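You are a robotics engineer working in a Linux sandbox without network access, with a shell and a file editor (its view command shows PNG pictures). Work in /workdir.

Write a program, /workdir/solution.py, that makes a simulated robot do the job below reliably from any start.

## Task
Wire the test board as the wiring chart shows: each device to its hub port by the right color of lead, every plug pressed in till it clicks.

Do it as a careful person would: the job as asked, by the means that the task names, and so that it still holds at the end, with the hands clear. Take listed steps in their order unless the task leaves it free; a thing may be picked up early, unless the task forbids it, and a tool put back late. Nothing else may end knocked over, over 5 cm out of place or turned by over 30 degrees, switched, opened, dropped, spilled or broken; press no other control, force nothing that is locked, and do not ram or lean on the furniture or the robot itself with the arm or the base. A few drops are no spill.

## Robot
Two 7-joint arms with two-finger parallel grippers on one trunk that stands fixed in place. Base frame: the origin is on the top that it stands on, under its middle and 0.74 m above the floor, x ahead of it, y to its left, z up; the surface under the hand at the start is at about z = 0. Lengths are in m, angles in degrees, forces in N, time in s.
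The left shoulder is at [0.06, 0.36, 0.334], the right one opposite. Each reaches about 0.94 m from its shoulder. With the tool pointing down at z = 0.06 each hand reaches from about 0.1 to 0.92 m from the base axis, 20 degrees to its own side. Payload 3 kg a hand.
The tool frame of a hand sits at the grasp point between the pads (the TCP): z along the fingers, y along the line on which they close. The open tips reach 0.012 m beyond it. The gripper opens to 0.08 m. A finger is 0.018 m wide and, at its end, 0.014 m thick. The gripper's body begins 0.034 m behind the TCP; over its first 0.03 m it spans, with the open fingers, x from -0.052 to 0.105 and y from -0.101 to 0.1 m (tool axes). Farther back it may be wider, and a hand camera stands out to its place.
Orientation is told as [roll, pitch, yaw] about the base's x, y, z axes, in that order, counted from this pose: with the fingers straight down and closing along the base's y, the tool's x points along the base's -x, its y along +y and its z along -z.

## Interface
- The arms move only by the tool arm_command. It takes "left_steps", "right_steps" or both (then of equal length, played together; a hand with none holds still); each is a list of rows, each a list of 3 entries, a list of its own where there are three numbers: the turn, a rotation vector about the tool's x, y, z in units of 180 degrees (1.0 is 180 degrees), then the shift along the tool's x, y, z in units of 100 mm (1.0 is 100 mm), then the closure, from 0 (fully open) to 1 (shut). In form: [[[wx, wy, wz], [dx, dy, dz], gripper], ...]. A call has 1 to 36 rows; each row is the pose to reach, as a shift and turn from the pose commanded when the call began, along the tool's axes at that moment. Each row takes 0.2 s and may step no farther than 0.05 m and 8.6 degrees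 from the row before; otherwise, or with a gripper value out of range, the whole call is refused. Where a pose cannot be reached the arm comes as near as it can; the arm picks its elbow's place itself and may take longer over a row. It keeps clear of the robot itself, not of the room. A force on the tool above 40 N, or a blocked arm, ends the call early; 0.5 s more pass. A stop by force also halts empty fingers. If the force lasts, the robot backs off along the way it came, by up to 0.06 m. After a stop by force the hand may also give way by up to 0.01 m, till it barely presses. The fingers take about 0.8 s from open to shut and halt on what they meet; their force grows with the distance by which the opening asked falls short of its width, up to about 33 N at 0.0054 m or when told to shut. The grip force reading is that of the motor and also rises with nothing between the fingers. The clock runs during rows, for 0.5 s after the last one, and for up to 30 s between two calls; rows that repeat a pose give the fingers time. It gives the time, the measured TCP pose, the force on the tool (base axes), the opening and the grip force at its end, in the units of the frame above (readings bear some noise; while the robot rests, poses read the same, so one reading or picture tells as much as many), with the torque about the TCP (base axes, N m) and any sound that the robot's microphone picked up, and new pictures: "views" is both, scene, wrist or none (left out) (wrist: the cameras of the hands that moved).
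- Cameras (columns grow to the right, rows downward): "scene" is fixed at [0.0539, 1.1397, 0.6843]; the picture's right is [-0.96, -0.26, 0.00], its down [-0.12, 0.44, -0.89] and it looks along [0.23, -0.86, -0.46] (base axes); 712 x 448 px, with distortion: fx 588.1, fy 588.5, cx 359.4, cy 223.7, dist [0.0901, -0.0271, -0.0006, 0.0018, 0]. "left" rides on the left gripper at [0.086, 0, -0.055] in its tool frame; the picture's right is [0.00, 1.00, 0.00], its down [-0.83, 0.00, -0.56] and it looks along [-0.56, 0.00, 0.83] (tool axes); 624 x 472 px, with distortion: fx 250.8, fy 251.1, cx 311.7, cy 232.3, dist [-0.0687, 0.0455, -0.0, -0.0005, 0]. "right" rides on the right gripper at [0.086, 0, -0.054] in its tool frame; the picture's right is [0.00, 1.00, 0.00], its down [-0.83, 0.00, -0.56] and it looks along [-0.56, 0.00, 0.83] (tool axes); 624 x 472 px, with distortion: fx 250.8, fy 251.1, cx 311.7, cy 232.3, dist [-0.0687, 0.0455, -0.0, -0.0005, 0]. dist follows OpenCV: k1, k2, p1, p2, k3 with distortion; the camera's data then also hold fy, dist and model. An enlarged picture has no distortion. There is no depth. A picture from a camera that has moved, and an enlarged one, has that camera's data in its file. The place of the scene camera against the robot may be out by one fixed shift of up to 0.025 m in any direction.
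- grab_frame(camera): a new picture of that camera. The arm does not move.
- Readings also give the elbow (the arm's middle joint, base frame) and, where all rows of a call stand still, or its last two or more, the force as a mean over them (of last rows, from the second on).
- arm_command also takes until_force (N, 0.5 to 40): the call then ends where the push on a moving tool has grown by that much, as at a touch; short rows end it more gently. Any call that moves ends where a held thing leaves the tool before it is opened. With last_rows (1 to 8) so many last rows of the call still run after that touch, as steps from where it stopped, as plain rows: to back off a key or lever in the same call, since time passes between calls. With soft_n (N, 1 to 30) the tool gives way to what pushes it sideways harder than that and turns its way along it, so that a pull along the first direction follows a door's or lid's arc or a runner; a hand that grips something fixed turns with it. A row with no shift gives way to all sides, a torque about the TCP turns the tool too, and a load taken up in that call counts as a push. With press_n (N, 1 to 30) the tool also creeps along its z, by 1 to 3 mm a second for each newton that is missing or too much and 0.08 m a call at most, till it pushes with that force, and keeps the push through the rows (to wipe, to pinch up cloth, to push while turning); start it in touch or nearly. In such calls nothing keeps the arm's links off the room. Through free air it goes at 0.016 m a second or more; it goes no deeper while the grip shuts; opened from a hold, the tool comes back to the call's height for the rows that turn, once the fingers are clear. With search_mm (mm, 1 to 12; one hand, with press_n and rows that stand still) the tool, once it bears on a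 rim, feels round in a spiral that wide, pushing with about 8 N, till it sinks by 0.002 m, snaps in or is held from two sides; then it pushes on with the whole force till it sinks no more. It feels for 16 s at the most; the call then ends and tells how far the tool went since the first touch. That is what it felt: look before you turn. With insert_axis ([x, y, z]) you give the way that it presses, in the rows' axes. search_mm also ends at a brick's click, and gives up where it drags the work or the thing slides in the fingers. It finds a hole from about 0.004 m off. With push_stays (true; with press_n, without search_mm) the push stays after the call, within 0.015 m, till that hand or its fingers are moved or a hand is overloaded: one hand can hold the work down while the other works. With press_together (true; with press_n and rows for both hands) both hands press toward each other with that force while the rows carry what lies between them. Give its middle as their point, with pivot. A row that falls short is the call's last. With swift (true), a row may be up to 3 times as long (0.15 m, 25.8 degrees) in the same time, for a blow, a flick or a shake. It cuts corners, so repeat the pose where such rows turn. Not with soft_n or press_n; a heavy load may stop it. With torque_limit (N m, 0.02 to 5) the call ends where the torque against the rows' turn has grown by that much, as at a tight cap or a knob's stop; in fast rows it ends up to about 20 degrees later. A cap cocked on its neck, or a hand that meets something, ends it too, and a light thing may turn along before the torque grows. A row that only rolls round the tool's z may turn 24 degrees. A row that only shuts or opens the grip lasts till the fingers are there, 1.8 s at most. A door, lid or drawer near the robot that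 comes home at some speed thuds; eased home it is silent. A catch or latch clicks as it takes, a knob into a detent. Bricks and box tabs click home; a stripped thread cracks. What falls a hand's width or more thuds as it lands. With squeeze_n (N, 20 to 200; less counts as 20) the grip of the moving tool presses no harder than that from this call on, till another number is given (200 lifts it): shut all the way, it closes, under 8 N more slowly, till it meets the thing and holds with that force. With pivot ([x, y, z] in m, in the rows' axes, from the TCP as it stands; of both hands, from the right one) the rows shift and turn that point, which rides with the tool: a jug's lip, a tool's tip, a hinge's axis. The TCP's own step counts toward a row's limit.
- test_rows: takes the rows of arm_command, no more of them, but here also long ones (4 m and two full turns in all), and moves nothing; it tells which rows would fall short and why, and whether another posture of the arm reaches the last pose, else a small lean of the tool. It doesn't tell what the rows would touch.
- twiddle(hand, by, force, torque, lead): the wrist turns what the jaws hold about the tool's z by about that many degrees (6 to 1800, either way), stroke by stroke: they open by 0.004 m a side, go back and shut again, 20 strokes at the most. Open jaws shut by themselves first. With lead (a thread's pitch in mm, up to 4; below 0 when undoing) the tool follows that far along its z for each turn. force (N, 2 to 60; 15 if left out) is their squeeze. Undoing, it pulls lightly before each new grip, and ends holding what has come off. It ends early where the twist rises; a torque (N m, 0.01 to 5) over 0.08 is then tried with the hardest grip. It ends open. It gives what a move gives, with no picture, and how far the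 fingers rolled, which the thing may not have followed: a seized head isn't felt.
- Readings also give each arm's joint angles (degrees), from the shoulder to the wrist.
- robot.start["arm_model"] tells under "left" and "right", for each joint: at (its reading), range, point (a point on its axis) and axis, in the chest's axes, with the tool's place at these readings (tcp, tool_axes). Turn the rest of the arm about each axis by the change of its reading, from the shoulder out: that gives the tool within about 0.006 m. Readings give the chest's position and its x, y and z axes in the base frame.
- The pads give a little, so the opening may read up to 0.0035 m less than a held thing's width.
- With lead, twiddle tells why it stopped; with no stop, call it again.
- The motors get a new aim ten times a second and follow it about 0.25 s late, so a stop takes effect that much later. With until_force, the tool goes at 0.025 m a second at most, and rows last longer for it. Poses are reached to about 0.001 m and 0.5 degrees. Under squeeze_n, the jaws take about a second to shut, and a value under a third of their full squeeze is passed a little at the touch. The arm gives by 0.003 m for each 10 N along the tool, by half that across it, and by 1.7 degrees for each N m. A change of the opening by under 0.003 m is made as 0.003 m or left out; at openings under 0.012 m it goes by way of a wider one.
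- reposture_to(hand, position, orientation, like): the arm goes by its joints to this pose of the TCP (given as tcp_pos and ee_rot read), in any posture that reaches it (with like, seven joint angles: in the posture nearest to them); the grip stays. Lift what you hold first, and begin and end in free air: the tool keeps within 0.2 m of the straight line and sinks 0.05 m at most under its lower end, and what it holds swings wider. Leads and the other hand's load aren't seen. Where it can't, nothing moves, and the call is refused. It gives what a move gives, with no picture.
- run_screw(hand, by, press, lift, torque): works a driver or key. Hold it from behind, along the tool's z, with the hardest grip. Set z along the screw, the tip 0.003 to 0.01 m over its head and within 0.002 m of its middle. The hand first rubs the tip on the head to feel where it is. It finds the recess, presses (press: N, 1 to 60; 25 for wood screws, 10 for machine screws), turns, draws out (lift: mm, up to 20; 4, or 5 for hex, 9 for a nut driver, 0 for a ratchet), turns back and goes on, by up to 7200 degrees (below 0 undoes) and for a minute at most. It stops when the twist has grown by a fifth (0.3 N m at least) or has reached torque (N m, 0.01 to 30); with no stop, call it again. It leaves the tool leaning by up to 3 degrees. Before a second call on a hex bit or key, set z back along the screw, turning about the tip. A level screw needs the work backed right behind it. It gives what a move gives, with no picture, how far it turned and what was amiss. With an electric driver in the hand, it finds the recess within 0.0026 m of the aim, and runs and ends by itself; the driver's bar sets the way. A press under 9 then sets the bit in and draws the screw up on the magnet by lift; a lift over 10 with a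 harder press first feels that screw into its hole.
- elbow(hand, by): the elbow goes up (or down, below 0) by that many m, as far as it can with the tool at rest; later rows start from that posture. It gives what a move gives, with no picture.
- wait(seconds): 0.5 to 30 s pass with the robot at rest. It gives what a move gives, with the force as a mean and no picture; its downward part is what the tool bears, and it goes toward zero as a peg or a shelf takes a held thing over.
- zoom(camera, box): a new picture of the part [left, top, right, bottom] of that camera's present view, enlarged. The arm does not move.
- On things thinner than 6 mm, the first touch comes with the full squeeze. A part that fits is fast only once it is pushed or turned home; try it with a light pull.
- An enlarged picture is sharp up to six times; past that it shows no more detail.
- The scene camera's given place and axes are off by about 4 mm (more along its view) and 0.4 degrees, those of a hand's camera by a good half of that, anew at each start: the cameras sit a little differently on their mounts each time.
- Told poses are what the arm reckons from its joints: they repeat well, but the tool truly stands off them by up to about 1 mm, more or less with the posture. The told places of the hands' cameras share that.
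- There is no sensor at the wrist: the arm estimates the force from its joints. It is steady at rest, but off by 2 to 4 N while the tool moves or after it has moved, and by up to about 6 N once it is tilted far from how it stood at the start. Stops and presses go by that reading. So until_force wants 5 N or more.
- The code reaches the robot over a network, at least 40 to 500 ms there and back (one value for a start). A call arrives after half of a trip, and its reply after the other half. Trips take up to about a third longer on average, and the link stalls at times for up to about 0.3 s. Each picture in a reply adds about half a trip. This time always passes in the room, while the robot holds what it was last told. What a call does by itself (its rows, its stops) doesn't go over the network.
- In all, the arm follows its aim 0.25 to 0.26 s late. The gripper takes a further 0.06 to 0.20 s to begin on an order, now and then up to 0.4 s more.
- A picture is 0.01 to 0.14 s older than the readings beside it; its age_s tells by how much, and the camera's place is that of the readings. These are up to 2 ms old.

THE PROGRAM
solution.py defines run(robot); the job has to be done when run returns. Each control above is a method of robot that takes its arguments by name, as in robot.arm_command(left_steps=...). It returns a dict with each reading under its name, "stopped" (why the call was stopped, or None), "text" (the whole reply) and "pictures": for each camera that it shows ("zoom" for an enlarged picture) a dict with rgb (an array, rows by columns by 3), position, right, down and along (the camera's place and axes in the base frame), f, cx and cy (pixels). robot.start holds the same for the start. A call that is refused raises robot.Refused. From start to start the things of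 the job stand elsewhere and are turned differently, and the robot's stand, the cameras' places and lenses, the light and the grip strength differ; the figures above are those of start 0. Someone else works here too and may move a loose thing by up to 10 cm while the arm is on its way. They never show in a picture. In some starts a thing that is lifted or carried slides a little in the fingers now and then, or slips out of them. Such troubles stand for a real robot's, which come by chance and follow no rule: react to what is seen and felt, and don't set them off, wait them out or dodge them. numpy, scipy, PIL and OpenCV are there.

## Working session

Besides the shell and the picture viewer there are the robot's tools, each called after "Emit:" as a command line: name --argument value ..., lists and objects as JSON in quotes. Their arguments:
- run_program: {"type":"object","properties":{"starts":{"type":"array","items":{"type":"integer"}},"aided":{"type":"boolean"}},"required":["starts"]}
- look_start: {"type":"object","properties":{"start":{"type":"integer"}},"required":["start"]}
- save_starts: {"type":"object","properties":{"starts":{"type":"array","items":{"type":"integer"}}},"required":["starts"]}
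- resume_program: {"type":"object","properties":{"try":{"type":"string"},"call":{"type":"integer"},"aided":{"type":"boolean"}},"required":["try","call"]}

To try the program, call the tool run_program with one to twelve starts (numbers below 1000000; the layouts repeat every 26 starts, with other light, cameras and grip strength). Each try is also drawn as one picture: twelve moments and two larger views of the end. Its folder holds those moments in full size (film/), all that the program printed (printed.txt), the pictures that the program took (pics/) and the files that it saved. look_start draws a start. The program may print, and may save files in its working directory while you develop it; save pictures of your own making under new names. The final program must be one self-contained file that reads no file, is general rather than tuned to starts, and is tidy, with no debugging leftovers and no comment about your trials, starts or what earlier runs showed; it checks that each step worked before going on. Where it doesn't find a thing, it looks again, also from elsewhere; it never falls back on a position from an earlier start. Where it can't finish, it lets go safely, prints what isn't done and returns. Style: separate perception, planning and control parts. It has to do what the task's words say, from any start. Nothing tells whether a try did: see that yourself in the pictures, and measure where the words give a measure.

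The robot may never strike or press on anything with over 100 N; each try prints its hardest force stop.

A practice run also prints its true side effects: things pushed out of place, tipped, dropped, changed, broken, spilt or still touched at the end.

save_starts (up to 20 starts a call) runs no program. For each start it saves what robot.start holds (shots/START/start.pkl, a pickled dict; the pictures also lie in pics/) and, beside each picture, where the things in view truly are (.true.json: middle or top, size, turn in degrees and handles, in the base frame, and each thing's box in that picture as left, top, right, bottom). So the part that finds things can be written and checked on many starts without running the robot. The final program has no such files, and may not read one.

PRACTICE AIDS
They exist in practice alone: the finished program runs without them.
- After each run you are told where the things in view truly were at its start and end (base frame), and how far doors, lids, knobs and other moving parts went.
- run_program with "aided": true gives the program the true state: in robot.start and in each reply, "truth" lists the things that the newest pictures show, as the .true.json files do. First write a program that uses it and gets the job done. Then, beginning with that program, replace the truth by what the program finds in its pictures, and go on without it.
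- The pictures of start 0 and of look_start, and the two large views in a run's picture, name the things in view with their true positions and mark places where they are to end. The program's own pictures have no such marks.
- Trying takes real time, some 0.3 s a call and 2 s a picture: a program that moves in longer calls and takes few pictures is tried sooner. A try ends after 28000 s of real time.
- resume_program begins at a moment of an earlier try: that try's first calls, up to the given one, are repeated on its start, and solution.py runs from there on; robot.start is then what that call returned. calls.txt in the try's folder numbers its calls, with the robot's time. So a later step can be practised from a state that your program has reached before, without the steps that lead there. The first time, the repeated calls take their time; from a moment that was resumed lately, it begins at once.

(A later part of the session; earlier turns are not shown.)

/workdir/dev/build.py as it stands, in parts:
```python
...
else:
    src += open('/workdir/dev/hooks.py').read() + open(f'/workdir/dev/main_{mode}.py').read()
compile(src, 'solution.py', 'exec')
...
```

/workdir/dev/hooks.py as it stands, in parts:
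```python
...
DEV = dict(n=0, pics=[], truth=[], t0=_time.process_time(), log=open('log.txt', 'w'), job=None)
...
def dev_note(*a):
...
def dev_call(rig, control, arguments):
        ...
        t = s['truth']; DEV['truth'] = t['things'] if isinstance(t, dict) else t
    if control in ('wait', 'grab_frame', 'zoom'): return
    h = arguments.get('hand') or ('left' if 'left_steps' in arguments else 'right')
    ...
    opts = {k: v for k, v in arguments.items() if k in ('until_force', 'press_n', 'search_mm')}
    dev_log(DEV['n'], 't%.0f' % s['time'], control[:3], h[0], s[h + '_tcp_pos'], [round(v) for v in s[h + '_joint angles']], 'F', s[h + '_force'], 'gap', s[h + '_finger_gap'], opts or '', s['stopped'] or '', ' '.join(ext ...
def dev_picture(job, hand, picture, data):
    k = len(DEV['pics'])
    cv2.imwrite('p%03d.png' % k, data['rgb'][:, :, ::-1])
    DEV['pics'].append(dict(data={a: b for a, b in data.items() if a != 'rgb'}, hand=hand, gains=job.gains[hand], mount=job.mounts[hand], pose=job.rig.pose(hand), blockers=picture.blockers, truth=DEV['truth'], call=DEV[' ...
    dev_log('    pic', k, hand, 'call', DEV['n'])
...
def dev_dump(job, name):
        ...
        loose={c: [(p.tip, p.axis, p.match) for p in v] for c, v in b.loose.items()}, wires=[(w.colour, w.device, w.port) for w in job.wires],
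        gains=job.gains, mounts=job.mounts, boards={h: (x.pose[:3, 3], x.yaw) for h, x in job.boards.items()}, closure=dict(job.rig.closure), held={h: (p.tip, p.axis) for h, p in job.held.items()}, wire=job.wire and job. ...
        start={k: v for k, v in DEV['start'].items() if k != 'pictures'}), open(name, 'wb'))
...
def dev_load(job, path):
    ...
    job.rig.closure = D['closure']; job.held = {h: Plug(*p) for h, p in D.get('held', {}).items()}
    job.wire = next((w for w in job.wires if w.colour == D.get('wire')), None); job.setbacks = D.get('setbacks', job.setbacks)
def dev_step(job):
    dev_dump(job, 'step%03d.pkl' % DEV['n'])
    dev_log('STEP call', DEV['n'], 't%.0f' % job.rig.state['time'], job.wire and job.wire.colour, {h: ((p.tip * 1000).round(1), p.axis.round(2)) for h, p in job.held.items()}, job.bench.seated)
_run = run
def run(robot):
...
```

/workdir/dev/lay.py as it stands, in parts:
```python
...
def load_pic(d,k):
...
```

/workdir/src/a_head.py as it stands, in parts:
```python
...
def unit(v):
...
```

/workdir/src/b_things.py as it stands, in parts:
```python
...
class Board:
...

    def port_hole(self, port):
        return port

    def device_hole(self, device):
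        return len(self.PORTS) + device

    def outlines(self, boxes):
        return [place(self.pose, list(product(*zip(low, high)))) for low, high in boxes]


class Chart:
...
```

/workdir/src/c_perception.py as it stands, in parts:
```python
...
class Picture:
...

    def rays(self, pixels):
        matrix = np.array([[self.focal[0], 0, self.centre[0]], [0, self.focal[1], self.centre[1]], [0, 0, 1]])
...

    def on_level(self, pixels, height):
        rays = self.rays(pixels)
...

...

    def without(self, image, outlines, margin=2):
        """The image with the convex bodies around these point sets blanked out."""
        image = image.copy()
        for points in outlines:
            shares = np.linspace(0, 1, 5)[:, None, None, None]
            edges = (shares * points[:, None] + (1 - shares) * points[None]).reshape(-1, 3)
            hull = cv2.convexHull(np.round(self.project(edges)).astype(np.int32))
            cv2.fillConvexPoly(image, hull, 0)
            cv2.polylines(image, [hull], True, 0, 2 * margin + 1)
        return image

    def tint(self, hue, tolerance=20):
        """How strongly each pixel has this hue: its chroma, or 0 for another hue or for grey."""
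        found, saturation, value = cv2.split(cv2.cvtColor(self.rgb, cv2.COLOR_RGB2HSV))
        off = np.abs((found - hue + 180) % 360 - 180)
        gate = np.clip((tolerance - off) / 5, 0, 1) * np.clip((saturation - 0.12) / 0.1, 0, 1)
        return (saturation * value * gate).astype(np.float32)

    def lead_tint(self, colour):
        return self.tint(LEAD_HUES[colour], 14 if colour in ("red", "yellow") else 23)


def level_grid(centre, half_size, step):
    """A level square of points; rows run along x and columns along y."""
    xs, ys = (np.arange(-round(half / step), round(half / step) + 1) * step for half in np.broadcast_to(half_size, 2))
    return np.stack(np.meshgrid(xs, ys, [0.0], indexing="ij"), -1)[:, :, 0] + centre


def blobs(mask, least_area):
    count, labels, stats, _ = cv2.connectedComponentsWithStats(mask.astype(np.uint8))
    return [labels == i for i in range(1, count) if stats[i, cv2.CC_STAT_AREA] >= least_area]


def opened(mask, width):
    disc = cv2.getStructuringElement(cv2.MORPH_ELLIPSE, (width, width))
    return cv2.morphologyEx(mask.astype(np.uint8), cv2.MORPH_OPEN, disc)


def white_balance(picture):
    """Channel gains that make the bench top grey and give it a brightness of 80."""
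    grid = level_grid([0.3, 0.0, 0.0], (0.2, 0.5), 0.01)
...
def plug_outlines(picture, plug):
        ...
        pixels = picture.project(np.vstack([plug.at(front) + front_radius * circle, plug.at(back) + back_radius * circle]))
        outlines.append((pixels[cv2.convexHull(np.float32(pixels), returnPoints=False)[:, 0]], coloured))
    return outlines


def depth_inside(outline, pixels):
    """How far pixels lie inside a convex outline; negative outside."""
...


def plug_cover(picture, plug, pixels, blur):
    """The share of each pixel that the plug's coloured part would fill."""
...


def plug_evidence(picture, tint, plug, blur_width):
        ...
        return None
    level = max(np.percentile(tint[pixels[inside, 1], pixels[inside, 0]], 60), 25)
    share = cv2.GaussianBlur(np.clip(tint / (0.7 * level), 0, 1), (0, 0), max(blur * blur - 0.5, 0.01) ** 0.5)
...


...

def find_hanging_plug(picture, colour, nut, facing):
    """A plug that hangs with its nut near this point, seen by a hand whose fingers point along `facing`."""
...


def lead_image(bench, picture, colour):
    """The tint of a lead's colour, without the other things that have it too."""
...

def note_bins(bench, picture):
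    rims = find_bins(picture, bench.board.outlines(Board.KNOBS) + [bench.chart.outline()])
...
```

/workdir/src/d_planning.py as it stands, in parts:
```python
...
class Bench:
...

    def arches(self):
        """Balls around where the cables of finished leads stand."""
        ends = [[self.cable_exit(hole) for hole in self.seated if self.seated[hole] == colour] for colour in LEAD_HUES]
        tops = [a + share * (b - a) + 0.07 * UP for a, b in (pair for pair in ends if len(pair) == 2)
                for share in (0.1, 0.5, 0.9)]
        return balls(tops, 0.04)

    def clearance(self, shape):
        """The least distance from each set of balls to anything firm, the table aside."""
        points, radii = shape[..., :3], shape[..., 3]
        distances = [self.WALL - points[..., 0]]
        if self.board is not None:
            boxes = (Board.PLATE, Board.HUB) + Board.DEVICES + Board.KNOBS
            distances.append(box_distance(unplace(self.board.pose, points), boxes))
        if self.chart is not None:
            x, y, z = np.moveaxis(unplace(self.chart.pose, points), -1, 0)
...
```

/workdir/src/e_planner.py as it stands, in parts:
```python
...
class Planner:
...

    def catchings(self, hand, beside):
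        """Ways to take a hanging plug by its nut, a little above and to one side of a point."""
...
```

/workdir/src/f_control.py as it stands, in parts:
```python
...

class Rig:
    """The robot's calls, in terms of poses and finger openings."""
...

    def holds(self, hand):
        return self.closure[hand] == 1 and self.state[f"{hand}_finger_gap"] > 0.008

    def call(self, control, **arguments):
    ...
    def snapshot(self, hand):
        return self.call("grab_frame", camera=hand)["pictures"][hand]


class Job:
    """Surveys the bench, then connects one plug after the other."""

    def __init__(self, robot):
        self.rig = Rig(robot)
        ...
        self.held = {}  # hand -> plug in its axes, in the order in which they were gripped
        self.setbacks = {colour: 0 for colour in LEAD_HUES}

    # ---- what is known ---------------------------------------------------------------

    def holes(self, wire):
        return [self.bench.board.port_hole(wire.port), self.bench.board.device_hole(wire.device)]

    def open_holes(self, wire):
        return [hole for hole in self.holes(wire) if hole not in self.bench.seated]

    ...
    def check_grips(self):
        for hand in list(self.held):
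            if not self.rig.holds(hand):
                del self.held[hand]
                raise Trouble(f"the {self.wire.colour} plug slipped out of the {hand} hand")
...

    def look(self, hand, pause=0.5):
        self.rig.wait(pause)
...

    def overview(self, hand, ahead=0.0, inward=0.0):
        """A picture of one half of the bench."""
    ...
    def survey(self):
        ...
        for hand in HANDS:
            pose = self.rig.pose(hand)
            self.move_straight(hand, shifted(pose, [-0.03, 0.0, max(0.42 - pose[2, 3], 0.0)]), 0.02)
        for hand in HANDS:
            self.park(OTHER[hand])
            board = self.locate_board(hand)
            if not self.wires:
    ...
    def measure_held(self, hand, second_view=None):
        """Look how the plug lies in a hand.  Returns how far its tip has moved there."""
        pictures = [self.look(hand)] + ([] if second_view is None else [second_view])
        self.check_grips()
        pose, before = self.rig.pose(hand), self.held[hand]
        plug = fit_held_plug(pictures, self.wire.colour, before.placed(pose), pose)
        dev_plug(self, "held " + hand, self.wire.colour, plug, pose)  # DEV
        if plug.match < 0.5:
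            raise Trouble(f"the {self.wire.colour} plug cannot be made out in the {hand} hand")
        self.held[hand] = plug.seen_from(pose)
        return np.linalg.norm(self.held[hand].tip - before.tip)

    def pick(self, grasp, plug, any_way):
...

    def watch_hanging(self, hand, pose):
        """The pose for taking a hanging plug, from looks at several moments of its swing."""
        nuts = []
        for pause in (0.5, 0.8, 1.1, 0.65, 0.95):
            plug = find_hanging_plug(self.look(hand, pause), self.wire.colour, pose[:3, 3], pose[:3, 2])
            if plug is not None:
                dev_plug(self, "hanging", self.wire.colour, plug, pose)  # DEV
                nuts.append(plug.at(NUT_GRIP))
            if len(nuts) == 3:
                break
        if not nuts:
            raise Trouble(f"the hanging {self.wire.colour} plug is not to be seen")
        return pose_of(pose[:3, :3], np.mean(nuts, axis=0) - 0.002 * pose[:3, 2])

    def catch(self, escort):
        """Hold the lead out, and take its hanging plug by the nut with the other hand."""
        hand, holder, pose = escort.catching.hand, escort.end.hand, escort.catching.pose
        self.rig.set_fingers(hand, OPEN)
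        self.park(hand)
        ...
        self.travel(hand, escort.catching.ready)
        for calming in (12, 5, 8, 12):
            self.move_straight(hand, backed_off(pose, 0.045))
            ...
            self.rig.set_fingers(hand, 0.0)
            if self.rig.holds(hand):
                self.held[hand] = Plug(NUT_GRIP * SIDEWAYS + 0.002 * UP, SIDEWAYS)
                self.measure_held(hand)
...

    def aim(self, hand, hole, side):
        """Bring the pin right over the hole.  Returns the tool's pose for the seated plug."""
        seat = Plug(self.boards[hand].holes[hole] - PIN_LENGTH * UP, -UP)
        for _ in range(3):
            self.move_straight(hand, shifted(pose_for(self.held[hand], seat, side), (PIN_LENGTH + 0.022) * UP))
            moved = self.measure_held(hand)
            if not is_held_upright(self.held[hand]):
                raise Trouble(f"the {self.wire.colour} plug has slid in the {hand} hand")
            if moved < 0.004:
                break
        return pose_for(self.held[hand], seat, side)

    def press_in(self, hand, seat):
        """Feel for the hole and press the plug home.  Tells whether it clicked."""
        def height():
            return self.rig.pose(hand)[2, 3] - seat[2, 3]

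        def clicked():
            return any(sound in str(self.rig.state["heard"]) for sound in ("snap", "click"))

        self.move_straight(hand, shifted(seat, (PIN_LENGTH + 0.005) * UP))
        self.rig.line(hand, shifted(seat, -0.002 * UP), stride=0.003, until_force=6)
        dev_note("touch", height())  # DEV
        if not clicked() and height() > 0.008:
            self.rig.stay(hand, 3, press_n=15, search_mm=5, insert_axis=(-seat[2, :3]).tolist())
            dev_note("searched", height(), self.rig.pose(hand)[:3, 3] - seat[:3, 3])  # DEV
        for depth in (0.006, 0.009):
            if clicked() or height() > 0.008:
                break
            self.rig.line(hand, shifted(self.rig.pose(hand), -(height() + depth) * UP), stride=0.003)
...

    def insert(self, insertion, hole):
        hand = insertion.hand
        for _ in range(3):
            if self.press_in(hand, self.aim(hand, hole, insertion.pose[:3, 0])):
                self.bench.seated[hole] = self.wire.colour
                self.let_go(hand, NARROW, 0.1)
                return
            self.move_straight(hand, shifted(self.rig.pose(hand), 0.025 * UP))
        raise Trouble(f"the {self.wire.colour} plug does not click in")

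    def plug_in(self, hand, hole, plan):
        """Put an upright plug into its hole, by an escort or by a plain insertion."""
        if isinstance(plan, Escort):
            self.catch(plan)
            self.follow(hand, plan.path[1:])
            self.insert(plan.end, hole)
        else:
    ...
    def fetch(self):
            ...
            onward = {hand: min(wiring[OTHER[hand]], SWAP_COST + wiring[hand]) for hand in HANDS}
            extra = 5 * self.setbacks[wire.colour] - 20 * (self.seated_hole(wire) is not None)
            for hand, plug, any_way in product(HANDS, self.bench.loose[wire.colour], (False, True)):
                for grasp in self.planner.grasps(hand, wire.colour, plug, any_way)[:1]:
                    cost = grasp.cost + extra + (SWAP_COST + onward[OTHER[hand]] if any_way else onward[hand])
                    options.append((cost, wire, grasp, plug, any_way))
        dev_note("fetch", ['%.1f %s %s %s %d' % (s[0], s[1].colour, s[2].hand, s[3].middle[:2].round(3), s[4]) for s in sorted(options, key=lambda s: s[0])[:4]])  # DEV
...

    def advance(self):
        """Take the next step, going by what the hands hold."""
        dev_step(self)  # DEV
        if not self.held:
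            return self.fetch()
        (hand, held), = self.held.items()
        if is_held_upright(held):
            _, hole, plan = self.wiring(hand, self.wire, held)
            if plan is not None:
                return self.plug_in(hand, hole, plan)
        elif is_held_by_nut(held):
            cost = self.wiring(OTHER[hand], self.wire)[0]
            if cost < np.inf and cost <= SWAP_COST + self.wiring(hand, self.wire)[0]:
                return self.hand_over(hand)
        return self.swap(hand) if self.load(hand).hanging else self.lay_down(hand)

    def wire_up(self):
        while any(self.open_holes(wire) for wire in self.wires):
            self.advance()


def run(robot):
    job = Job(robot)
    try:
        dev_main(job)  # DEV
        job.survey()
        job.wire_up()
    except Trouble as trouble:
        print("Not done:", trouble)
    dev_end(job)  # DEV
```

View /workdir/view/a.png

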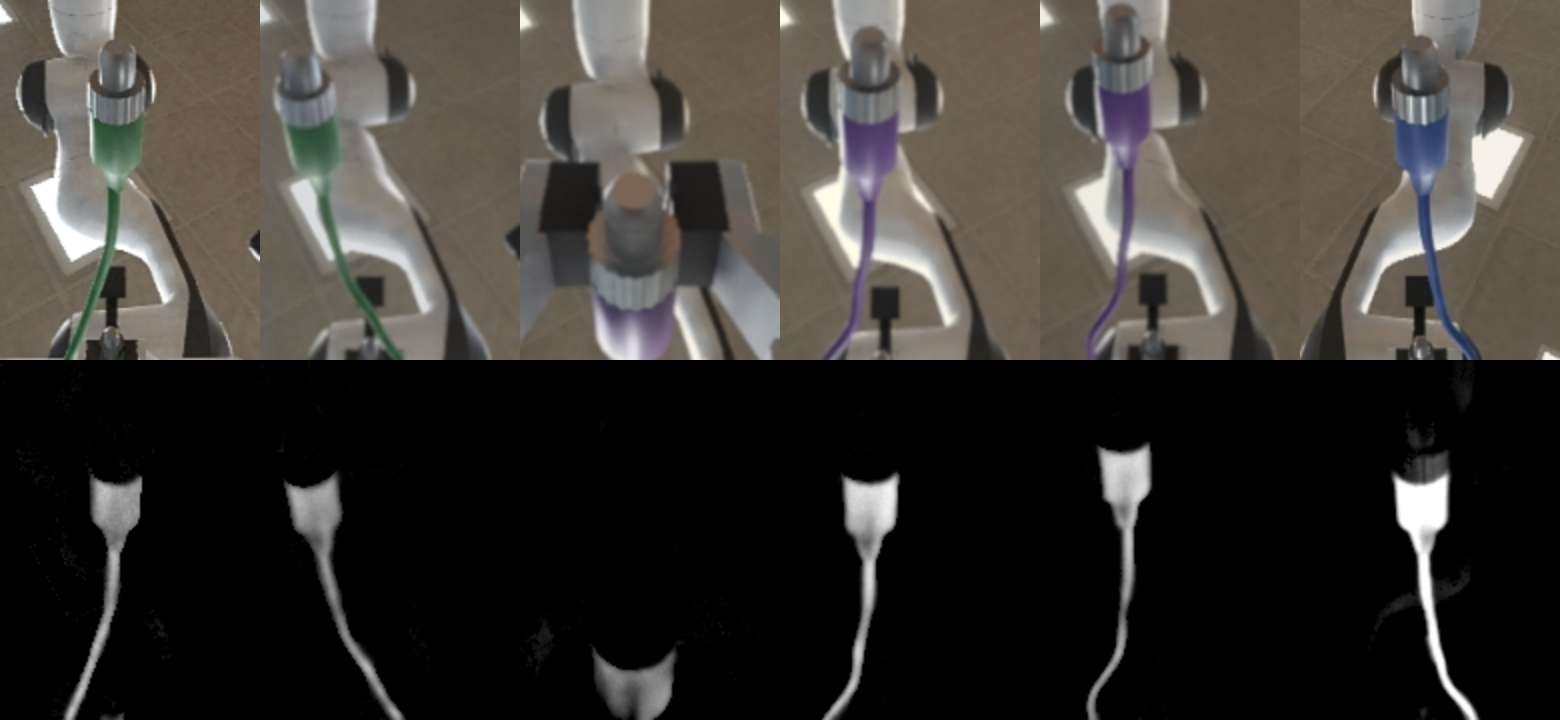

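```bash
cd /workdir; cat > /tmp/a.py <<'E'
exec(open('/workdir/dev/lay.py').read())
d='runs/026_start1'
b,D=load_bench(d,'step142.pkl')
p=load_pic(d,28); plug=b.loose['purple'][0]
print([(q.middle,q.axis) for q in b.loose['purple']])
t=lead_image(b,p,'purple')
for s in spot_plugs(p,t,np.array([0.453,0.302,0]),0.16): 
    f=fit_plug([(p, t)], resting_plug(b, p, s), UP, (0.0002, 0.01, 0.01, 0.5, 20))
    print(s.middle,s.axis,s.match,f.match,p.sees(f.middle))
note_leads(b,p,np.array([0.453,0.302,0]),0.16)
print([(q.middle,q.axis) for q in b.loose['purple']])
P=Planner(D['start'],b)
for q in b.loose['purple']: print([ (g.cost) for g in P.grasps('right','purple',q)[:3]])
cv2.imwrite('view/a.png',np.hstack([np.clip(p.rgb[:,:,::-1],0,255).astype(np.uint8),cv2.cvtColor(np.clip(t*3,0,255).astype(np.uint8),cv2.COLOR_GRAY2BGR)]))
E
python3 /tmp/a.py
```

```text
[(array([0.453, 0.302, 0.008]), array([ 0.42 , -0.908, -0.003])), (array([0.499, 0.323, 0.008]), array([ 0.439, -0.899, -0.003]))]
[]
```

View /workdir/view/a.png

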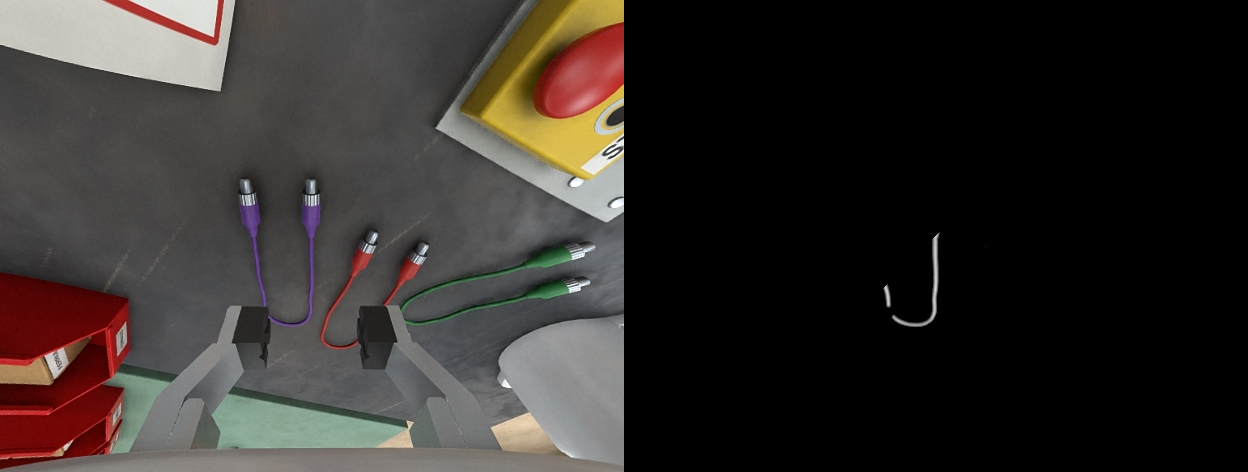

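```bash
cd /workdir; python3 - <<'E'
import re
p='src/c_perception.py'; s=open(p).read()
old=s[s.index("    def rays(self, pixels):"):s.index("    def on_level(self")]
new='''    def undistorted(self, pixels):
        """Where the pixels' rays pass the plane one unit in front of the camera."""
        matrix = np.array([[self.focal[0], 0, self.centre[0]], [0, self.focal[1], self.centre[1]], [0, 0, 1]])
        return cv2.undistortPoints(np.reshape(pixels, (-1, 1, 2)).astype(float), matrix, self.distortion)[:, 0]

    def rays(self, pixels):
        ideal = self.undistorted(pixels)
        return unit(np.column_stack([ideal, np.ones(len(ideal))])) @ self.pose[:3, :3].T

'''
s=s.replace(old,new)
old=s[s.index("    def without(self, image"):s.index("def level_grid(")]
new='''    def without(self, image, outlines, margin=2):
        """The image with the convex bodies around these point sets blanked out."""
        image, (rows, columns) = image.copy(), np.nonzero(image)
        if len(rows) == 0:
            return image
        ideal, shares = self.undistorted(np.column_stack([columns, rows])), np.linspace(0, 1, 41)[:, None, None, None]
        for points in outlines:
            edges = unplace(self.pose, (shares * points[:, None] + (1 - shares) * points[None]).reshape(-1, 3))
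            edges = edges[edges[:, 2] > 0.005]
            if len(np.unique(edges.round(4), axis=0)) > 2:
                hidden = depth_inside(convex_outline(edges[:, :2] / edges[:, 2:]), ideal) > -margin / self.focal[0]
                image[rows[hidden], columns[hidden]] = 0
        return image

    def tint(self, hue, tolerance=20, palest=0.12):
        """How strongly each pixel has this hue: its chroma, or 0 for another hue or for grey."""
        found, saturation, value = cv2.split(cv2.cvtColor(self.rgb, cv2.COLOR_RGB2HSV))
        off = np.abs((found - hue + 180) % 360 - 180)
        gate = np.clip((tolerance - off) / 5, 0, 1) * np.clip((saturation - palest) / (0.8 * palest), 0, 1)
        return (saturation * value * gate).astype(np.float32)

    def lead_tint(self, colour):
        warm = colour in ("red", "yellow")  # these lie close to the hues of the hub and of the room
        if self.pose[2, 2] > 0.3:  # looking up into the lights, whose glare pales the colours
            return self.tint(LEAD_HUES[colour], 14 if warm else 33, 0.04)
        return self.tint(LEAD_HUES[colour], 14 if warm else 23)


def convex_outline(points):
    return points[cv2.convexHull(np.float32(points), returnPoints=False)[:, 0]]


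def depth_inside(outline, points):
    """How far points of a plane lie inside a convex outline; negative outside."""
    edges = np.roll(outline, -1, axis=0) - outline
    inward = unit(edges[:, ::-1] * [-1, 1])
    return np.min(points @ inward.T - np.sum(outline * inward, axis=1), axis=1)


'''
s=s.replace(old,new)
old=s[s.index("def depth_inside(outline, pixels):"):s.index("def plug_cover(")]
s=s.replace(old,'')
s=s.replace("outlines.append((pixels[cv2.convexHull(np.float32(pixels), returnPoints=False)[:, 0]], coloured))","outlines.append((convex_outline(pixels), coloured))")
s=s.replace("60), 25)","60), 20)")
old=s[s.index("def find_hanging_plug("):s.index("def lead_image(")]
new='''def find_hanging_plug(picture, from_above, colour, nut, facing):
    """A plug that hangs with its nut near this point, seen by a hand whose fingers point along `facing`.

    The picture from above, taken at the same moment, helps to tell its distance.
    """
    tint, wall = picture.lead_tint(colour), pose_of(axes_from(-facing, -UP), nut)
    strongest = picture.sample(cv2.blur(tint, (9, 9)), place(wall, level_grid(np.zeros(3), 0.05, 0.002))).max()
    expected, spread = Plug(nut - NUT_GRIP * UP, -UP), (0.02, 0.02, 0.02, 3, 8)
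    fits = []
    for depth in (0.0, 0.025, -0.025):
        for spot in spot_plugs(picture.seen_from(wall), tint * max(85 / max(strongest, 20), 1), np.zeros(3), 0.06, depth)[:2]:
            if spot.axis[0] > 0.8:
                fits.append(fit_plug([(picture, tint)], spot.placed(wall), facing, spread, expected))
        if any(plug.match > 0.75 for plug in fits):
            break
    plug = max((plug for plug in fits if plug.match > 0.7), key=lambda plug: plug.match, default=None)
    if plug is None or from_above is None:
        return plug
    second = from_above.lead_tint(colour)
    shifts = np.linspace(-0.02, 0.02, 21)[:, None] * unit(plug.middle - picture.position)
    shift = shifts[np.argmax(from_above.sample(cv2.GaussianBlur(second, (0, 0), 3), (plug.middle + shifts)[None]))]
    both = fit_plug([(picture, tint), (from_above, second)], Plug(plug.tip + shift, plug.axis), facing, spread, expected)
    return both if both.match > 0.55 else plug


'''
s=s.replace(old,new)
open(p,'w').write(s)
E
cat > /tmp/a.py <<'E'
exec(open('/workdir/dev/lay.py').read())
d='runs/026_start1'
b,D=load_bench(d,'step142.pkl')
p=load_pic(d,28)
t0=time.time(); note_leads(b,p,np.array([0.453,0.302,0]),0.16); print(time.time()-t0)
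print([(q.middle,q.axis) for q in b.loose['purple']])
for d,ks,c in (('runs/026_start8',range(18,23),'green'),('runs/026_start6',range(18,23),'green'),('runs/026_start9',range(35,44),'purple'),('runs/026_start9',range(18,21),'blue'),('runs/026_start1',range(18,21),'blue')):
  for k in ks:
    p=load_pic(d,k); pose=p.meta['pose']
    q=find_hanging_plug(p,None,c,place(pose,[0,0,0.045]),pose[:3,2])
    if q is None: print(d,k,None); continue
    t=min([t for t in p.meta['truth'] if t['name']==c+' plug'],key=lambda t:np.linalg.norm(t['centre']-q.middle))
    print(d,k,c,'%.2f'%q.match,((q.at(0.0265)-t['centre'])@pose[:3,:3]*1000).round(1), (unplace(pose,t['centre'])*1000).round(1))
E
python3 /tmp/a.py
```

```text
0.8503232002258301
[(array([0.5  , 0.323, 0.008]), array([ 0.415, -0.91 , -0.005])), (array([0.454, 0.302, 0.008]), array([ 0.41 , -0.912, -0.004]))]
runs/026_start8 18 green 0.90 [-3.4  1.2  5.5] [-16.    0.9  42.1]
runs/026_start8 19 green 0.90 [-3.   1.2  3.3] [-16.   -0.1  43.8]
runs/026_start8 20 green 0.89 [ 0.3 -1.2 -0.3] [-15.1   4.9  57.1]
runs/026_start8 21 green 0.89 [-2.6 -1.3  3.1] [-15.1   7.1  57.3]
runs/026_start8 22 green 0.90 [-2.3  0.1  3.6] [-16.1  11.5  53.9]
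runs/026_start6 18 green 0.91 [ 2.   1.8 -0.2] [-17.4 -17.4  48.8]
runs/026_start6 19 green 0.90 [ 0.6  0.  -1.2] [-16.4 -13.8  48.6]
runs/026_start6 20 green 0.91 [-2.   0.6  2. ] [-16.4   9.1  49. ]
runs/026_start6 21 green 0.91 [-1.4  0.8  2.1] [-16.4   9.6  48.2]
runs/026_start6 22 green 0.90 [-1.7  1.6  2. ] [-16.4   4.6  46.6]
runs/026_start9 35 purple 0.90 [-4.1  2.1  6. ] [-9.8  6.4 49.8]
runs/026_start9 36 purple 0.91 [-2.5  0.   2. ] [-9.8 -7.9 48.5]
runs/026_start9 37 purple 0.89 [-4.1  3.1  3.8] [-9.8  2.3 42.8]
runs/026_start9 38 purple 0.89 [-0.5 -1.9 -0.3] [-8.8  2.9 55.9]
runs/026_start9 39 purple 0.92 [-3.5  0.2  2. ] [-8.4 -5.1 37. ]
runs/026_start9 40 purple 0.92 [-4.   0.1  3. ] [-8.4 -5.5 35.6]
runs/026_start9 41 purple 0.92 [-3.8  0.6  2.8] [-8.4 -6.  36.5]
runs/026_start9 42 purple 0.92 [-3.8  0.5  2.8] [-8.4 -6.  36.5]
runs/026_start9 43 purple 0.92 [-3.5  0.4  2.4] [-8.4 -6.  36.5]
runs/026_start9 18 blue 0.87 [ 1.7  0.7 -2.4] [-13.   -6.2  49.5]
runs/026_start9 19 blue 0.87 [ 1.1  0.4 -2.6] [-13.   -0.5  47.4]
runs/026_start9 20 blue 0.88 [ 2.2  0.1 -1.7] [-13.   -1.5  47.9]
runs/026_start1 18 blue 0.82 [ 4.6  0.9 -3.2] [-13.5  -4.9  50.3]
runs/026_start1 19 blue 0.82 [ 3.1 -2.6 -3.8] [-13.5   5.1  45.8]
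runs/026_start1 20 blue 0.83 [ 7.6 -0.6 -7.9] [-13.5  12.7  55.2]
```

```bash
cd /workdir; cat > /tmp/a.py <<'E'
exec(open('/workdir/dev/lay.py').read())
import re
for d in ('runs/026_start9','runs/026_start1','runs/025_start8','runs/024_start8'):
    b,D=load_bench(d); P=Planner(D['start'],b)
    for l in open(d+'/log.txt'):
        if 'snap' in l and 'arm' in l:
            h='right' if ' arm r ' in l else 'left'; q=np.array(eval(re.findall(r'\[[^\]]*\]',l)[1]),float); T=P.arms[h].tool(q)
            print(d,h,unplace(b.board.pose,T[:3,3]),'tail yaw',np.degrees(np.arctan2(-T[1,0],-T[0,0])).round())
E
python3 /tmp/a.py; grep -h "touch\|searched\|pressed" runs/026*/log.txt runs/024*/log.txt; python3 dev/mont.py 026_start9/film/../ 2 640 'film/1[01]*' 2>/dev/null; ls runs/026_start9/film
```

```text
runs/026_start9 right [0.    0.074 0.021] tail yaw 59.0
runs/026_start9 right [ 0.072 -0.002  0.022] tail yaw 135.0
runs/026_start1 right [0.003 0.077 0.017] tail yaw 59.0
runs/026_start1 right [0.076 0.002 0.025] tail yaw 134.0
runs/025_start8 right [0.066 0.002 0.023] tail yaw 136.0
runs/024_start8 right [0.004 0.079 0.024] tail yaw 59.0
    touch 0.0063
    pressed 0.0033 [-1.3, -2.7, 19.2] 
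    pressed -0.0015 [-2.4, -5.3, 36.8] snap
    touch 0.0097
139 t240 arm r [0.3316, -0.0007, 0.0621] [51, 17, 1, 146, -13, 18, -70] F [0.4, 0.0, 0.9] gap 0.0138 {'press_n': 15, 'search_mm': 5} stopped in row 3 (right hand): it sank and bears again, or is held from two sides; the commanded pose is now the measured one the right tool went since the first touch: [0.0011, -0.0023, -0.0061] stopped in row 3 (right hand): it sank and bears again, or is held from two sides; the commanded pose is now the measured one
    searched 0.0033 [ 0.0014 -0.0023  0.0033]
    pressed -0.0007 [-3.3, -2.8, 14.5] snap
    touch 0.0105
104 t201 arm r [0.2601, 0.0803, 0.0592] [64, 21, 1, 140, -2, 20, 8] F [-0.3, 1.4, 1.8] gap 0.0141 {'press_n': 15, 'search_mm': 5} stopped in row 3 (right hand): it sank and bears again, or is held from two sides; the commanded pose is now the measured one the right tool went since the first touch: [-0.0004, -0.0003, -0.0075] heard: snap stopped in row 3 (right hand): it sank and bears again, or is held from two sides; the commanded pose is now the meas
    searched -0.0 [-0.0004  0.0002 -0.    ]
    touch 0.0095
137 t261 arm r [0.3326, -0.0007, 0.0594] [47, 18, 5, 146, 1, 16, -84] F [0.6, -0.3, 2.1] gap 0.0137 {'press_n': 15, 'search_mm': 5} stopped in row 3 (right hand): it sank and bears again, or is held from two sides; the commanded pose is now the measured one the right tool went since the first touch: [-0.0001, -0.0004, -0.0092] heard: snap stopped in row 3 (right hand): it sank and bears again, or is held from two sides; the commanded pose is now the meas
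    searched -0.0008 [ 0.0007 -0.0013 -0.0008]
    touch 0.0107
29 t186 arm r [0.2608, 0.08, 0.0635] [64, 20, 1, 140, 1, 19, 5] F [-0.9, -0.1, 3.9] gap 0.0143 {'press_n': 15, 'search_mm': 5} stopped in row 3 (right hand): it sank and bears again, or is held from two sides; the commanded pose is now the measured one the right tool went since the first touch: [-0.0008, -0.0017, -0.0066] stopped in row 3 (right hand): it sank and bears again, or is held from two sides; the commanded pose is now the measured one
    searched 0.0041 [-0.0003 -0.001   0.0041]
    pressed -0.0004 [-3.1, -3.0, 18.4] snap
00_0s.png
01_17s.png
02_40s.png
03_56s.png
04_94s.png
05_115s.png
06_146s.png
07_182s.png
08_230s.png
09_275s.png
10_342s.png
11_396s.png
```

```bash
cd /workdir; python3 - <<'E'
p='src/f_control.py'; s=open(p).read()
def rep(old,new,cnt=1):
    global s
    assert s.count(old)>=1,old
    s=s.replace(old,new)
def between(a,b): return s[s.index(a):s.index(b)]
rep('''        return self.closure[hand] == 1 and self.state[f"{hand}_finger_gap"] > 0.008
''','''        return self.closure[hand] == 1 and self.state[f"{hand}_finger_gap"] > least
''')
rep("def holds(self, hand):","def holds(self, hand, least=0.002):")
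rep('''        return self.call("grab_frame", camera=hand)["pictures"][hand]
''','''        return self.call("grab_frame", camera=hand)["pictures"][hand]

    def snapshots(self):
        """Pictures of both hands' cameras, taken at the same moment."""
        still = {f"{hand}_steps": [[[0.0] * 3, [0.0] * 3, float(self.closure[hand])]] for hand in HANDS}
        return self.call("arm_command", views="wrist", **still)["pictures"]
''')
rep('''        self.setbacks = {colour: 0 for colour in LEAD_HUES}
''','''        self.picks = []  # the hand and the place of each attempt to pick a plug up
        self.failures = 0  # steps in a row that did not work out
''')
rep(between("    def look(self, hand, pause","    def overview("),'''    def picture(self, hand, data):
        if hand not in self.gains:
            self.gains[hand] = white_balance(Picture(data))
        fingers = carried(self.rig.pose(hand)[None], finger_balls(self.rig.state[f"{hand}_finger_gap"]))[0]
        other = self.planner.shape(OTHER[hand], self.rig.joints(OTHER[hand]))[0]
        blockers = np.vstack([fingers, other] + [arm.foot for arm in self.planner.arms.values()])
        dev_picture(self, hand, blockers, data)  # DEV
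        return Picture(data, self.gains[hand], self.mounts[hand], blockers)

    def look(self, hand):
        self.rig.wait(0.5)
        return self.picture(hand, self.rig.snapshot(hand))

''')
rep('''        if not self.rig.holds(hand):
            raise Trouble(f"the {hand} hand missed''','''        if not self.rig.holds(hand, 0.01):
            raise Trouble(f"the {hand} hand missed''')
rep('''        self.held[hand] = plug.seen_from(pose)
        return np.linalg.norm(self.held[hand].tip - before.tip)
''','''        self.held[hand] = plug.seen_from(pose)
        return pictures[0]
''')
rep('''        """Look how the plug lies in a hand.  Returns how far its tip has moved there."""
''','''        """Look how the plug lies in a hand.  Returns that hand's picture."""
''')
rep('''        pose, before = self.rig.pose(hand), self.held[hand]
        plug = fit_held_plug(pictures, self.wire.colour, before.placed(pose), pose)
''','''        pose = self.rig.pose(hand)
        plug = fit_held_plug(pictures, self.wire.colour, self.held[hand].placed(pose), pose)
''')
rep('''        self.park(OTHER[hand])
        grasp, plug = self.approach(''','''        self.picks.append((hand, plug.middle))
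        self.park(OTHER[hand])
        grasp, plug = self.approach(''')
rep(between("    def watch_hanging(","    def catch("),'''    def watch_hanging(self, hand, pose):
        """The pose for taking a hanging plug, from looks at it till it has all but ceased to swing."""
        nuts = []
        for pause in (0.5, 0.9, 0.6, 1.2, 0.75, 1.05, 0.5, 0.9, 0.6, 1.2):
            self.rig.wait(pause)
            pictures = {side: self.picture(side, data) for side, data in self.rig.snapshots().items() if side in HANDS}
            self.check_grips()
            plug = find_hanging_plug(pictures[hand], pictures[OTHER[hand]], self.wire.colour, pose[:3, 3], pose[:3, 2])
            if plug is not None:
                dev_plug(self, "hanging", self.wire.colour, plug, pose)  # DEV
                nuts = nuts[-2:] + [plug.at(NUT_GRIP)]
            if len(nuts) == 3 and np.ptp(nuts @ pose[:3, :3], axis=0) @ [0, 0.4, 1] < 0.011:
                break
        if not nuts:
            raise Trouble(f"the hanging {self.wire.colour} plug is not to be seen")
        return pose_of(pose[:3, :3], np.mean(nuts, axis=0) - 0.002 * pose[:3, 2])

''')
rep('''            if self.rig.holds(hand):
                self.held[hand] = Plug(NUT''','''            if self.rig.holds(hand, 0.01):
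                self.held[hand] = Plug(NUT''')
rep("for calming in (12, 5, 8, 12):","for calming in (12, 6, 10):")
rep(between("    def aim(self","    def press_in("),'''    def aim(self, hand, hole, side):
        """Bring the pin right over the hole.  Returns the tool's pose for the seated plug, and a picture."""
        seat = Plug(self.boards[hand].holes[hole] - PIN_LENGTH * UP, -UP)
        for _ in range(3):
            before = self.held[hand]
            self.move_straight(hand, shifted(pose_for(before, seat, side), (PIN_LENGTH + 0.022) * UP))
            picture = self.measure_held(hand)
            if not is_held_upright(self.held[hand]):
                raise Trouble(f"the {self.wire.colour} plug has slid in the {hand} hand")
            if np.linalg.norm(self.held[hand].tip - before.tip) < 0.004:
                break
        return pose_for(self.held[hand], seat, side), picture

    def clear_hole(self, hand, hole, seat, cable):
        """Push a cable off a socket with the pin of the held plug."""
        sweep = self.planner.sweep(hand, self.rig.joints(hand), hole, seat, self.held[hand], cable)
        dev_note("sweep", sweep)  # DEV
        if sweep is None:
            return
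        start, end = (shifted(seat, shift + PIN_LENGTH * UP) for shift in sweep)
        self.move_straight(hand, shifted(start, 0.022 * UP))
        self.rig.line(hand, shifted(start, -0.003 * UP), stride=0.003, until_force=5)
        level = np.clip(self.rig.pose(hand)[2, 3] - start[2, 3], -0.0005, 0.001) + 0.0012
        dev_note("level", self.rig.pose(hand)[2, 3] - start[2, 3])  # DEV
        self.rig.line(hand, shifted(start, level * UP))
        self.rig.line(hand, shifted(end, level * UP), stride=0.003, until_force=10)
        self.move_straight(hand, shifted(seat, (PIN_LENGTH + 0.005) * UP))

''')
rep(between("    def insert(self","    def plug_in("),'''    def insert(self, insertion, hole):
        hand = insertion.hand
        for _ in range(4):
            seat, picture = self.aim(hand, hole, insertion.pose[:3, 0])
            cable = cable_at_hole(picture, self.bench, hole, self.wire.colour, self.held[hand].placed(self.rig.pose(hand)))
            dev_note("cable", len(cable), np.linalg.norm(cable, axis=1).min() if len(cable) else None)  # DEV
            if np.sum(np.linalg.norm(cable, axis=1) < PLUG_RADIUS) > 5:
                self.clear_hole(hand, hole, seat, cable)
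            if self.press_in(hand, seat):
                self.bench.seated[hole] = self.wire.colour
                self.let_go(hand, NARROW, 0.1)
                return
            self.move_straight(hand, shifted(self.rig.pose(hand), 0.025 * UP))
        raise Trouble(f"the {self.wire.colour} plug does not click in")

''')
rep('''            extra = 5 * self.setbacks[wire.colour] - 20 * (self.seated_hole(wire) is not None)
''','''            extra = 2 * self.bench.holes_at_risk(wire, wires) - 20 * (self.seated_hole(wire) is not None)
''')
rep('''                    cost = grasp.cost + extra + (SWAP_COST + onward[OTHER[hand]] if any_way else onward[hand])
''','''                    tries = sum(picker == hand and np.linalg.norm(spot - plug.middle) < 0.02 for picker, spot in self.picks)
                    cost = grasp.cost + extra + 4 * tries + (SWAP_COST + onward[OTHER[hand]] if any_way else onward[hand])
''')
rep(between("    def advance(self","def run(robot)"),'''    def advance(self):
        """Take the next step, going by what the hands hold."""
        dev_step(self)  # DEV
        if not self.held:
            return self.fetch()
        (hand, held), = self.held.items()
        if is_held_upright(held) and self.failures < 2:
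            _, hole, plan = self.wiring(hand, self.wire, held)
            if plan is not None:
                return self.plug_in(hand, hole, plan)
        elif is_held_by_nut(held) and self.failures < 2:
            cost = self.wiring(OTHER[hand], self.wire)[0]
            if cost < np.inf and cost <= SWAP_COST + self.wiring(hand, self.wire)[0]:
                return self.hand_over(hand)
        return self.swap(hand) if self.load(hand).hanging and self.failures < 3 else self.lay_down(hand)

    def recover(self):
        """After a step that went wrong, get the hands clear, with one of them at most holding a plug."""
        self.held = {hand: plug for hand, plug in self.held.items() if self.rig.holds(hand)}
        for hand in self.held:
            pose = self.rig.pose(hand)
            if pose[2, 3] < 0.1:
                self.rig.line(hand, shifted(pose, (0.13 - pose[2, 3]) * UP))
        if len(self.held) == 2:
            holder, catcher = self.held
            pose = self.rig.pose(holder)
            self.rig.line(holder, shifted(pose, max(self.rig.pose(catcher)[2, 3] + 0.22 - pose[2, 3], 0) * UP))
            del self.held[catcher]
        for hand in HANDS:
            if hand not in self.held:
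                if self.rig.closure[hand] == 1:
                    self.rig.set_fingers(hand, NARROW if self.rig.pose(hand)[2, 3] < 0.1 else WIDE)
                pose = self.planner.retreat(hand, self.rig.joints(hand), self.rig.joints(OTHER[hand]))
                if pose is not None:
                    self.rig.line(hand, pose)
        if self.wire is not None and not self.held:
            self.bench.loose[self.wire.colour] = []

    def wire_up(self):
        for _ in range(MOST_STEPS):
            if not any(self.open_holes(wire) for wire in self.wires):
                return
            try:
                self.advance()
                self.failures = 0
            except Trouble as trouble:
                print("Setback:", trouble)
                dev_note("SETBACK", trouble)  # DEV
                self.failures += 1
                self.recover()
                if self.failures >= MOST_FAILURES:
                    raise
        raise Trouble("too many attempts")


''')
rep('''class Rig:''','''MOST_STEPS, MOST_FAILURES = 90, 7


class Rig:''')
rep('''        job.wire_up()
''','''        job.wire_up()
        for hand in HANDS:
            job.park(hand)
        dev_final(job)  # DEV
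''')
open(p,'w').write(s)

p='src/c_perception.py'; s=open(p).read()
rep('''def note_bins(''','''def cable_at_hole(picture, bench, hole, colour, held):
    """Where cables seem to lie on a socket or beside it, counted from its middle."""
    grid = level_grid(bench.board.holes[hole] + CABLE_RADIUS * UP, 0.024, 0.001)
    plugs = [bench.seated_plug(seated).outline() for seated in bench.seated] + [held.outline()]
    points = [np.zeros((0, 3))]
    for seen in set(bench.seated.values()) | {colour}:
        if (seen, hole) != ("yellow", bench.board.device_hole(0)):  # that device is yellow itself
            points.append(grid[picture.sample(picture.without(picture.lead_tint(seen), plugs), grid) > 35])
    return flat(np.vstack(points) - bench.board.holes[hole])


def note_bins(''')
open(p,'w').write(s)

p='src/d_planning.py'; s=open(p).read()
rep(between("    def arches(self)","    def clearance(self, shape)"),'''    def arches(self):
        """Balls around where the cables of finished leads stand."""
        ends = [[self.cable_exit(hole) for hole in self.seated if self.seated[hole] == colour] for colour in LEAD_HUES]
        tops = [a + share * (b - a) + 0.025 * UP for a, b in (pair for pair in ends if len(pair) == 2)
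                for share in (0.05, 0.5, 0.95)]
        return balls(tops, 0.04)

    def holes_at_risk(self, wire, wires):
        """How many holes of the other wires lie where this one's cable may come down: beside its middle."""
        ends = self.board.holes[self.board.holes_of(wire)]
        dips = ends.mean(axis=0) + np.outer([-0.04, 0.04], np.cross(UP, unit(ends[1] - ends[0])))
        return sum(np.linalg.norm(dips - self.board.holes[hole], axis=1).min() < 0.022
                   for other in wires if other is not wire for hole in self.board.holes_of(other))

''')
open(p,'w').write(s)

p='src/b_things.py'; s=open(p).read()
rep(between("    def port_hole(","    def outlines("),'''    def device_hole(self, device):
        return len(self.PORTS) + device

    def holes_of(self, wire):
        return [wire.port, self.device_hole(wire.device)]

''')
open(p,'w').write(s)
p='src/f_control.py'; s=open(p).read()
rep(between("    def holes(self, wire)","    def open_holes("),'')
rep("self.holes(wire)","self.bench.board.holes_of(wire)")
open(p,'w').write(s)

p='src/e_planner.py'; s=open(p).read()
rep('''    def catchings(self''','''    def sweep(self, hand, joints, hole, seat, held, cable):
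        """Level shifts from a hole between which a held pin can push a cable off it; None if there are none."""
        arm, options = self.arms[hand], []
        near = cable[np.linalg.norm(cable, axis=1) < PLUG_RADIUS + CABLE_RADIUS]
        for yaw, back, on in product(range(0, 360, 20), (0.008, 0.012, 0.016), (0.008, 0.014, 0.02)):
            way = heading(self.bench.board.yaw + yaw)
            free = np.linalg.norm(cable + back * way, axis=1).min()
            swept = np.mean((np.abs(near @ np.cross(UP, way)) < 0.005) & (near @ way > -back))
            options.append((2 * max(1 - free / 0.008, 0) ** 2 * 4 - swept - 60 * on - 80 * np.mean(near @ way), -back * way, on * way))
        options = sorted(options, key=lambda option: option[0])
        poses = np.array([shifted(seat, shift + (PIN_LENGTH + 0.002) * UP) for _, *shifts in options for shift in shifts])
        postures, reached = arm.solve(poses, np.tile(joints, (len(poses), 1)))
        body = carried(poses, held.balls()[1:])
        room = np.minimum(self.clearance(hand, postures, opening=0.014), self.bench.clearance(body))
        usable = (reached & (room > 0.002)).reshape(-1, 2).all(axis=1)
        return next((option[1:] for option, good in zip(options, usable) if good), None)

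    def retreat(self, hand, joints, other_joints):
        """A pose to which an empty hand can back off from where it is close to something, or None."""
        arm, pose = self.arms[hand], self.arms[hand].tool(joints)
        near_hand = gap_between(self.shape(hand, joints), self.shape(OTHER[hand], other_joints)[0])[0] < 0.06
        if not near_hand and pose[2, 3] > 0.25:
            return None
        poses = np.array([backed_off(pose, 0.07), backed_off(pose, 0.04), shifted(pose, 0.06 * UP)])
        postures, reached = arm.solve(poses, np.tile(joints, (len(poses), 1)))
        room = self.clearance(hand, np.vstack([joints, postures]), other_joints)
        return next((pose for pose, good in zip(poses, reached & (room[1:] > min(room[0], 0.01))) if good), None)

    def catchings(self''')
open(p,'w').write(s)

p='dev/hooks.py'; s=open(p).read()
rep("def dev_picture(job, hand, picture, data):","def dev_picture(job, hand, blockers, data):")
rep("blockers=picture.blockers","blockers=blockers")
rep(", setbacks=dict(job.setbacks)",", failures=job.failures")
rep("job.setbacks = D.get('setbacks', job.setbacks)","job.failures = D.get('failures', 0)")
rep("    if control in ('wait', 'grab_frame', 'zoom'): return","    if control in ('wait', 'grab_frame', 'zoom') or 'views' in arguments: return")
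rep("' '.join(extra)[:200])","' '.join(extra)[:120])")
rep("s['stopped'] or '', ' '","str(s['stopped'] or '')[:60], ' '")
rep("_run = run",'''def dev_final(job):
    job.overview('right', -0.05, 0.25); job.park('right')
_run = run''')
rep("    dev_dump(job, 'step%03d.pkl' % DEV['n'])","    dev_dump(job, 'step%03d.pkl' % DEV['n']); pickle.dump(DEV['pics'], open('pics.pkl', 'wb'))")
open(p,'w').write(s)
E
cat > dev/main_x.py <<'E'
def dev_main(job):
    dev_load(job, '/workdir/runs/026_start8/step076.pkl')
    job.advance()
    raise Trouble('end')
E
python3 dev/build.py x; sed -n 74,78p runs/026_start8/calls.txt | cut -c1-100
```

```text
1919 lines
74 124.0 s grab_frame
75 125.1 s wait
76 125.2 s grab_frame
77 127.7 s arm_command
78 130.6 s reposture_to
```

Emit:
resume_program --try "026_start8" --call 76 --aided true

```text
start 8: the program ran to its end; ended at 198 s after 32 calls; force stops 0; side effects: tb green lead b is still touched; picture: runs/027_start8/film.png
truly, at the start (base frame, m): red lead middle [0.362, 0.384, 0.004]; red plug middle [0.347, 0.285, 0.008], turned -175.0 degrees; red plug middle [0.397, 0.29, 0.008], turned 6.0 degrees; yellow lead middle [0.322, -0.376, 0.004]; yellow plug middle [0.262, -0.296, 0.008], turned 22.0 degrees; yellow plug middle [0.309, -0.277, 0.008], turned -158.0 degrees; blue lead middle [0.446, -0.399, 0.004]; blue plug middle [0.413, -0.304, 0.008], turned -176.0 degrees; blue plug middle [0.463, -0.3, 0.008], turned 5.0 degrees; green lead middle [0.264, 0.354, 0.004]; green plug middle [0.253, 0.255, 0.008], turned -172.0 degrees; green plug middle [0.303, 0.262, 0.008], turned 8.0 degrees; purple lead middle [0.432, 0.373, 0.004]; purple plug middle [0.451, 0.274, 0.008], turned 26.0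 degrees; purple plug middle [0.496, 0.296, 0.008], turned -154.0 degrees; wiring chart middle [0.557, -0.017, 0.133], turned -92.0 degrees
truly, at the end (base frame, m): red lead middle [0.362, 0.384, 0.004]; yellow lead middle [0.322, -0.376, 0.004]; yellow plug middle [0.262, -0.296, 0.008], turned 22.0 degrees; yellow plug middle [0.309, -0.277, 0.008], turned -158.0 degrees; blue lead middle [0.446, -0.399, 0.004]; blue plug middle [0.413, -0.304, 0.008], turned -176.0 degrees; blue plug middle [0.463, -0.3, 0.008], turned 5.0 degrees; green lead middle [0.316, -0.125, 0.17]; green plug middle [0.259, -0.079, 0.05], turned -45.0 degrees; green plug middle [0.312, -0.191, 0.207], turned 99.0 degrees; wiring chart middle [0.557, -0.017, 0.133], turned -92.0 degrees
Not done: end
calls 32 pics 8 cpu 3 seated 1
```

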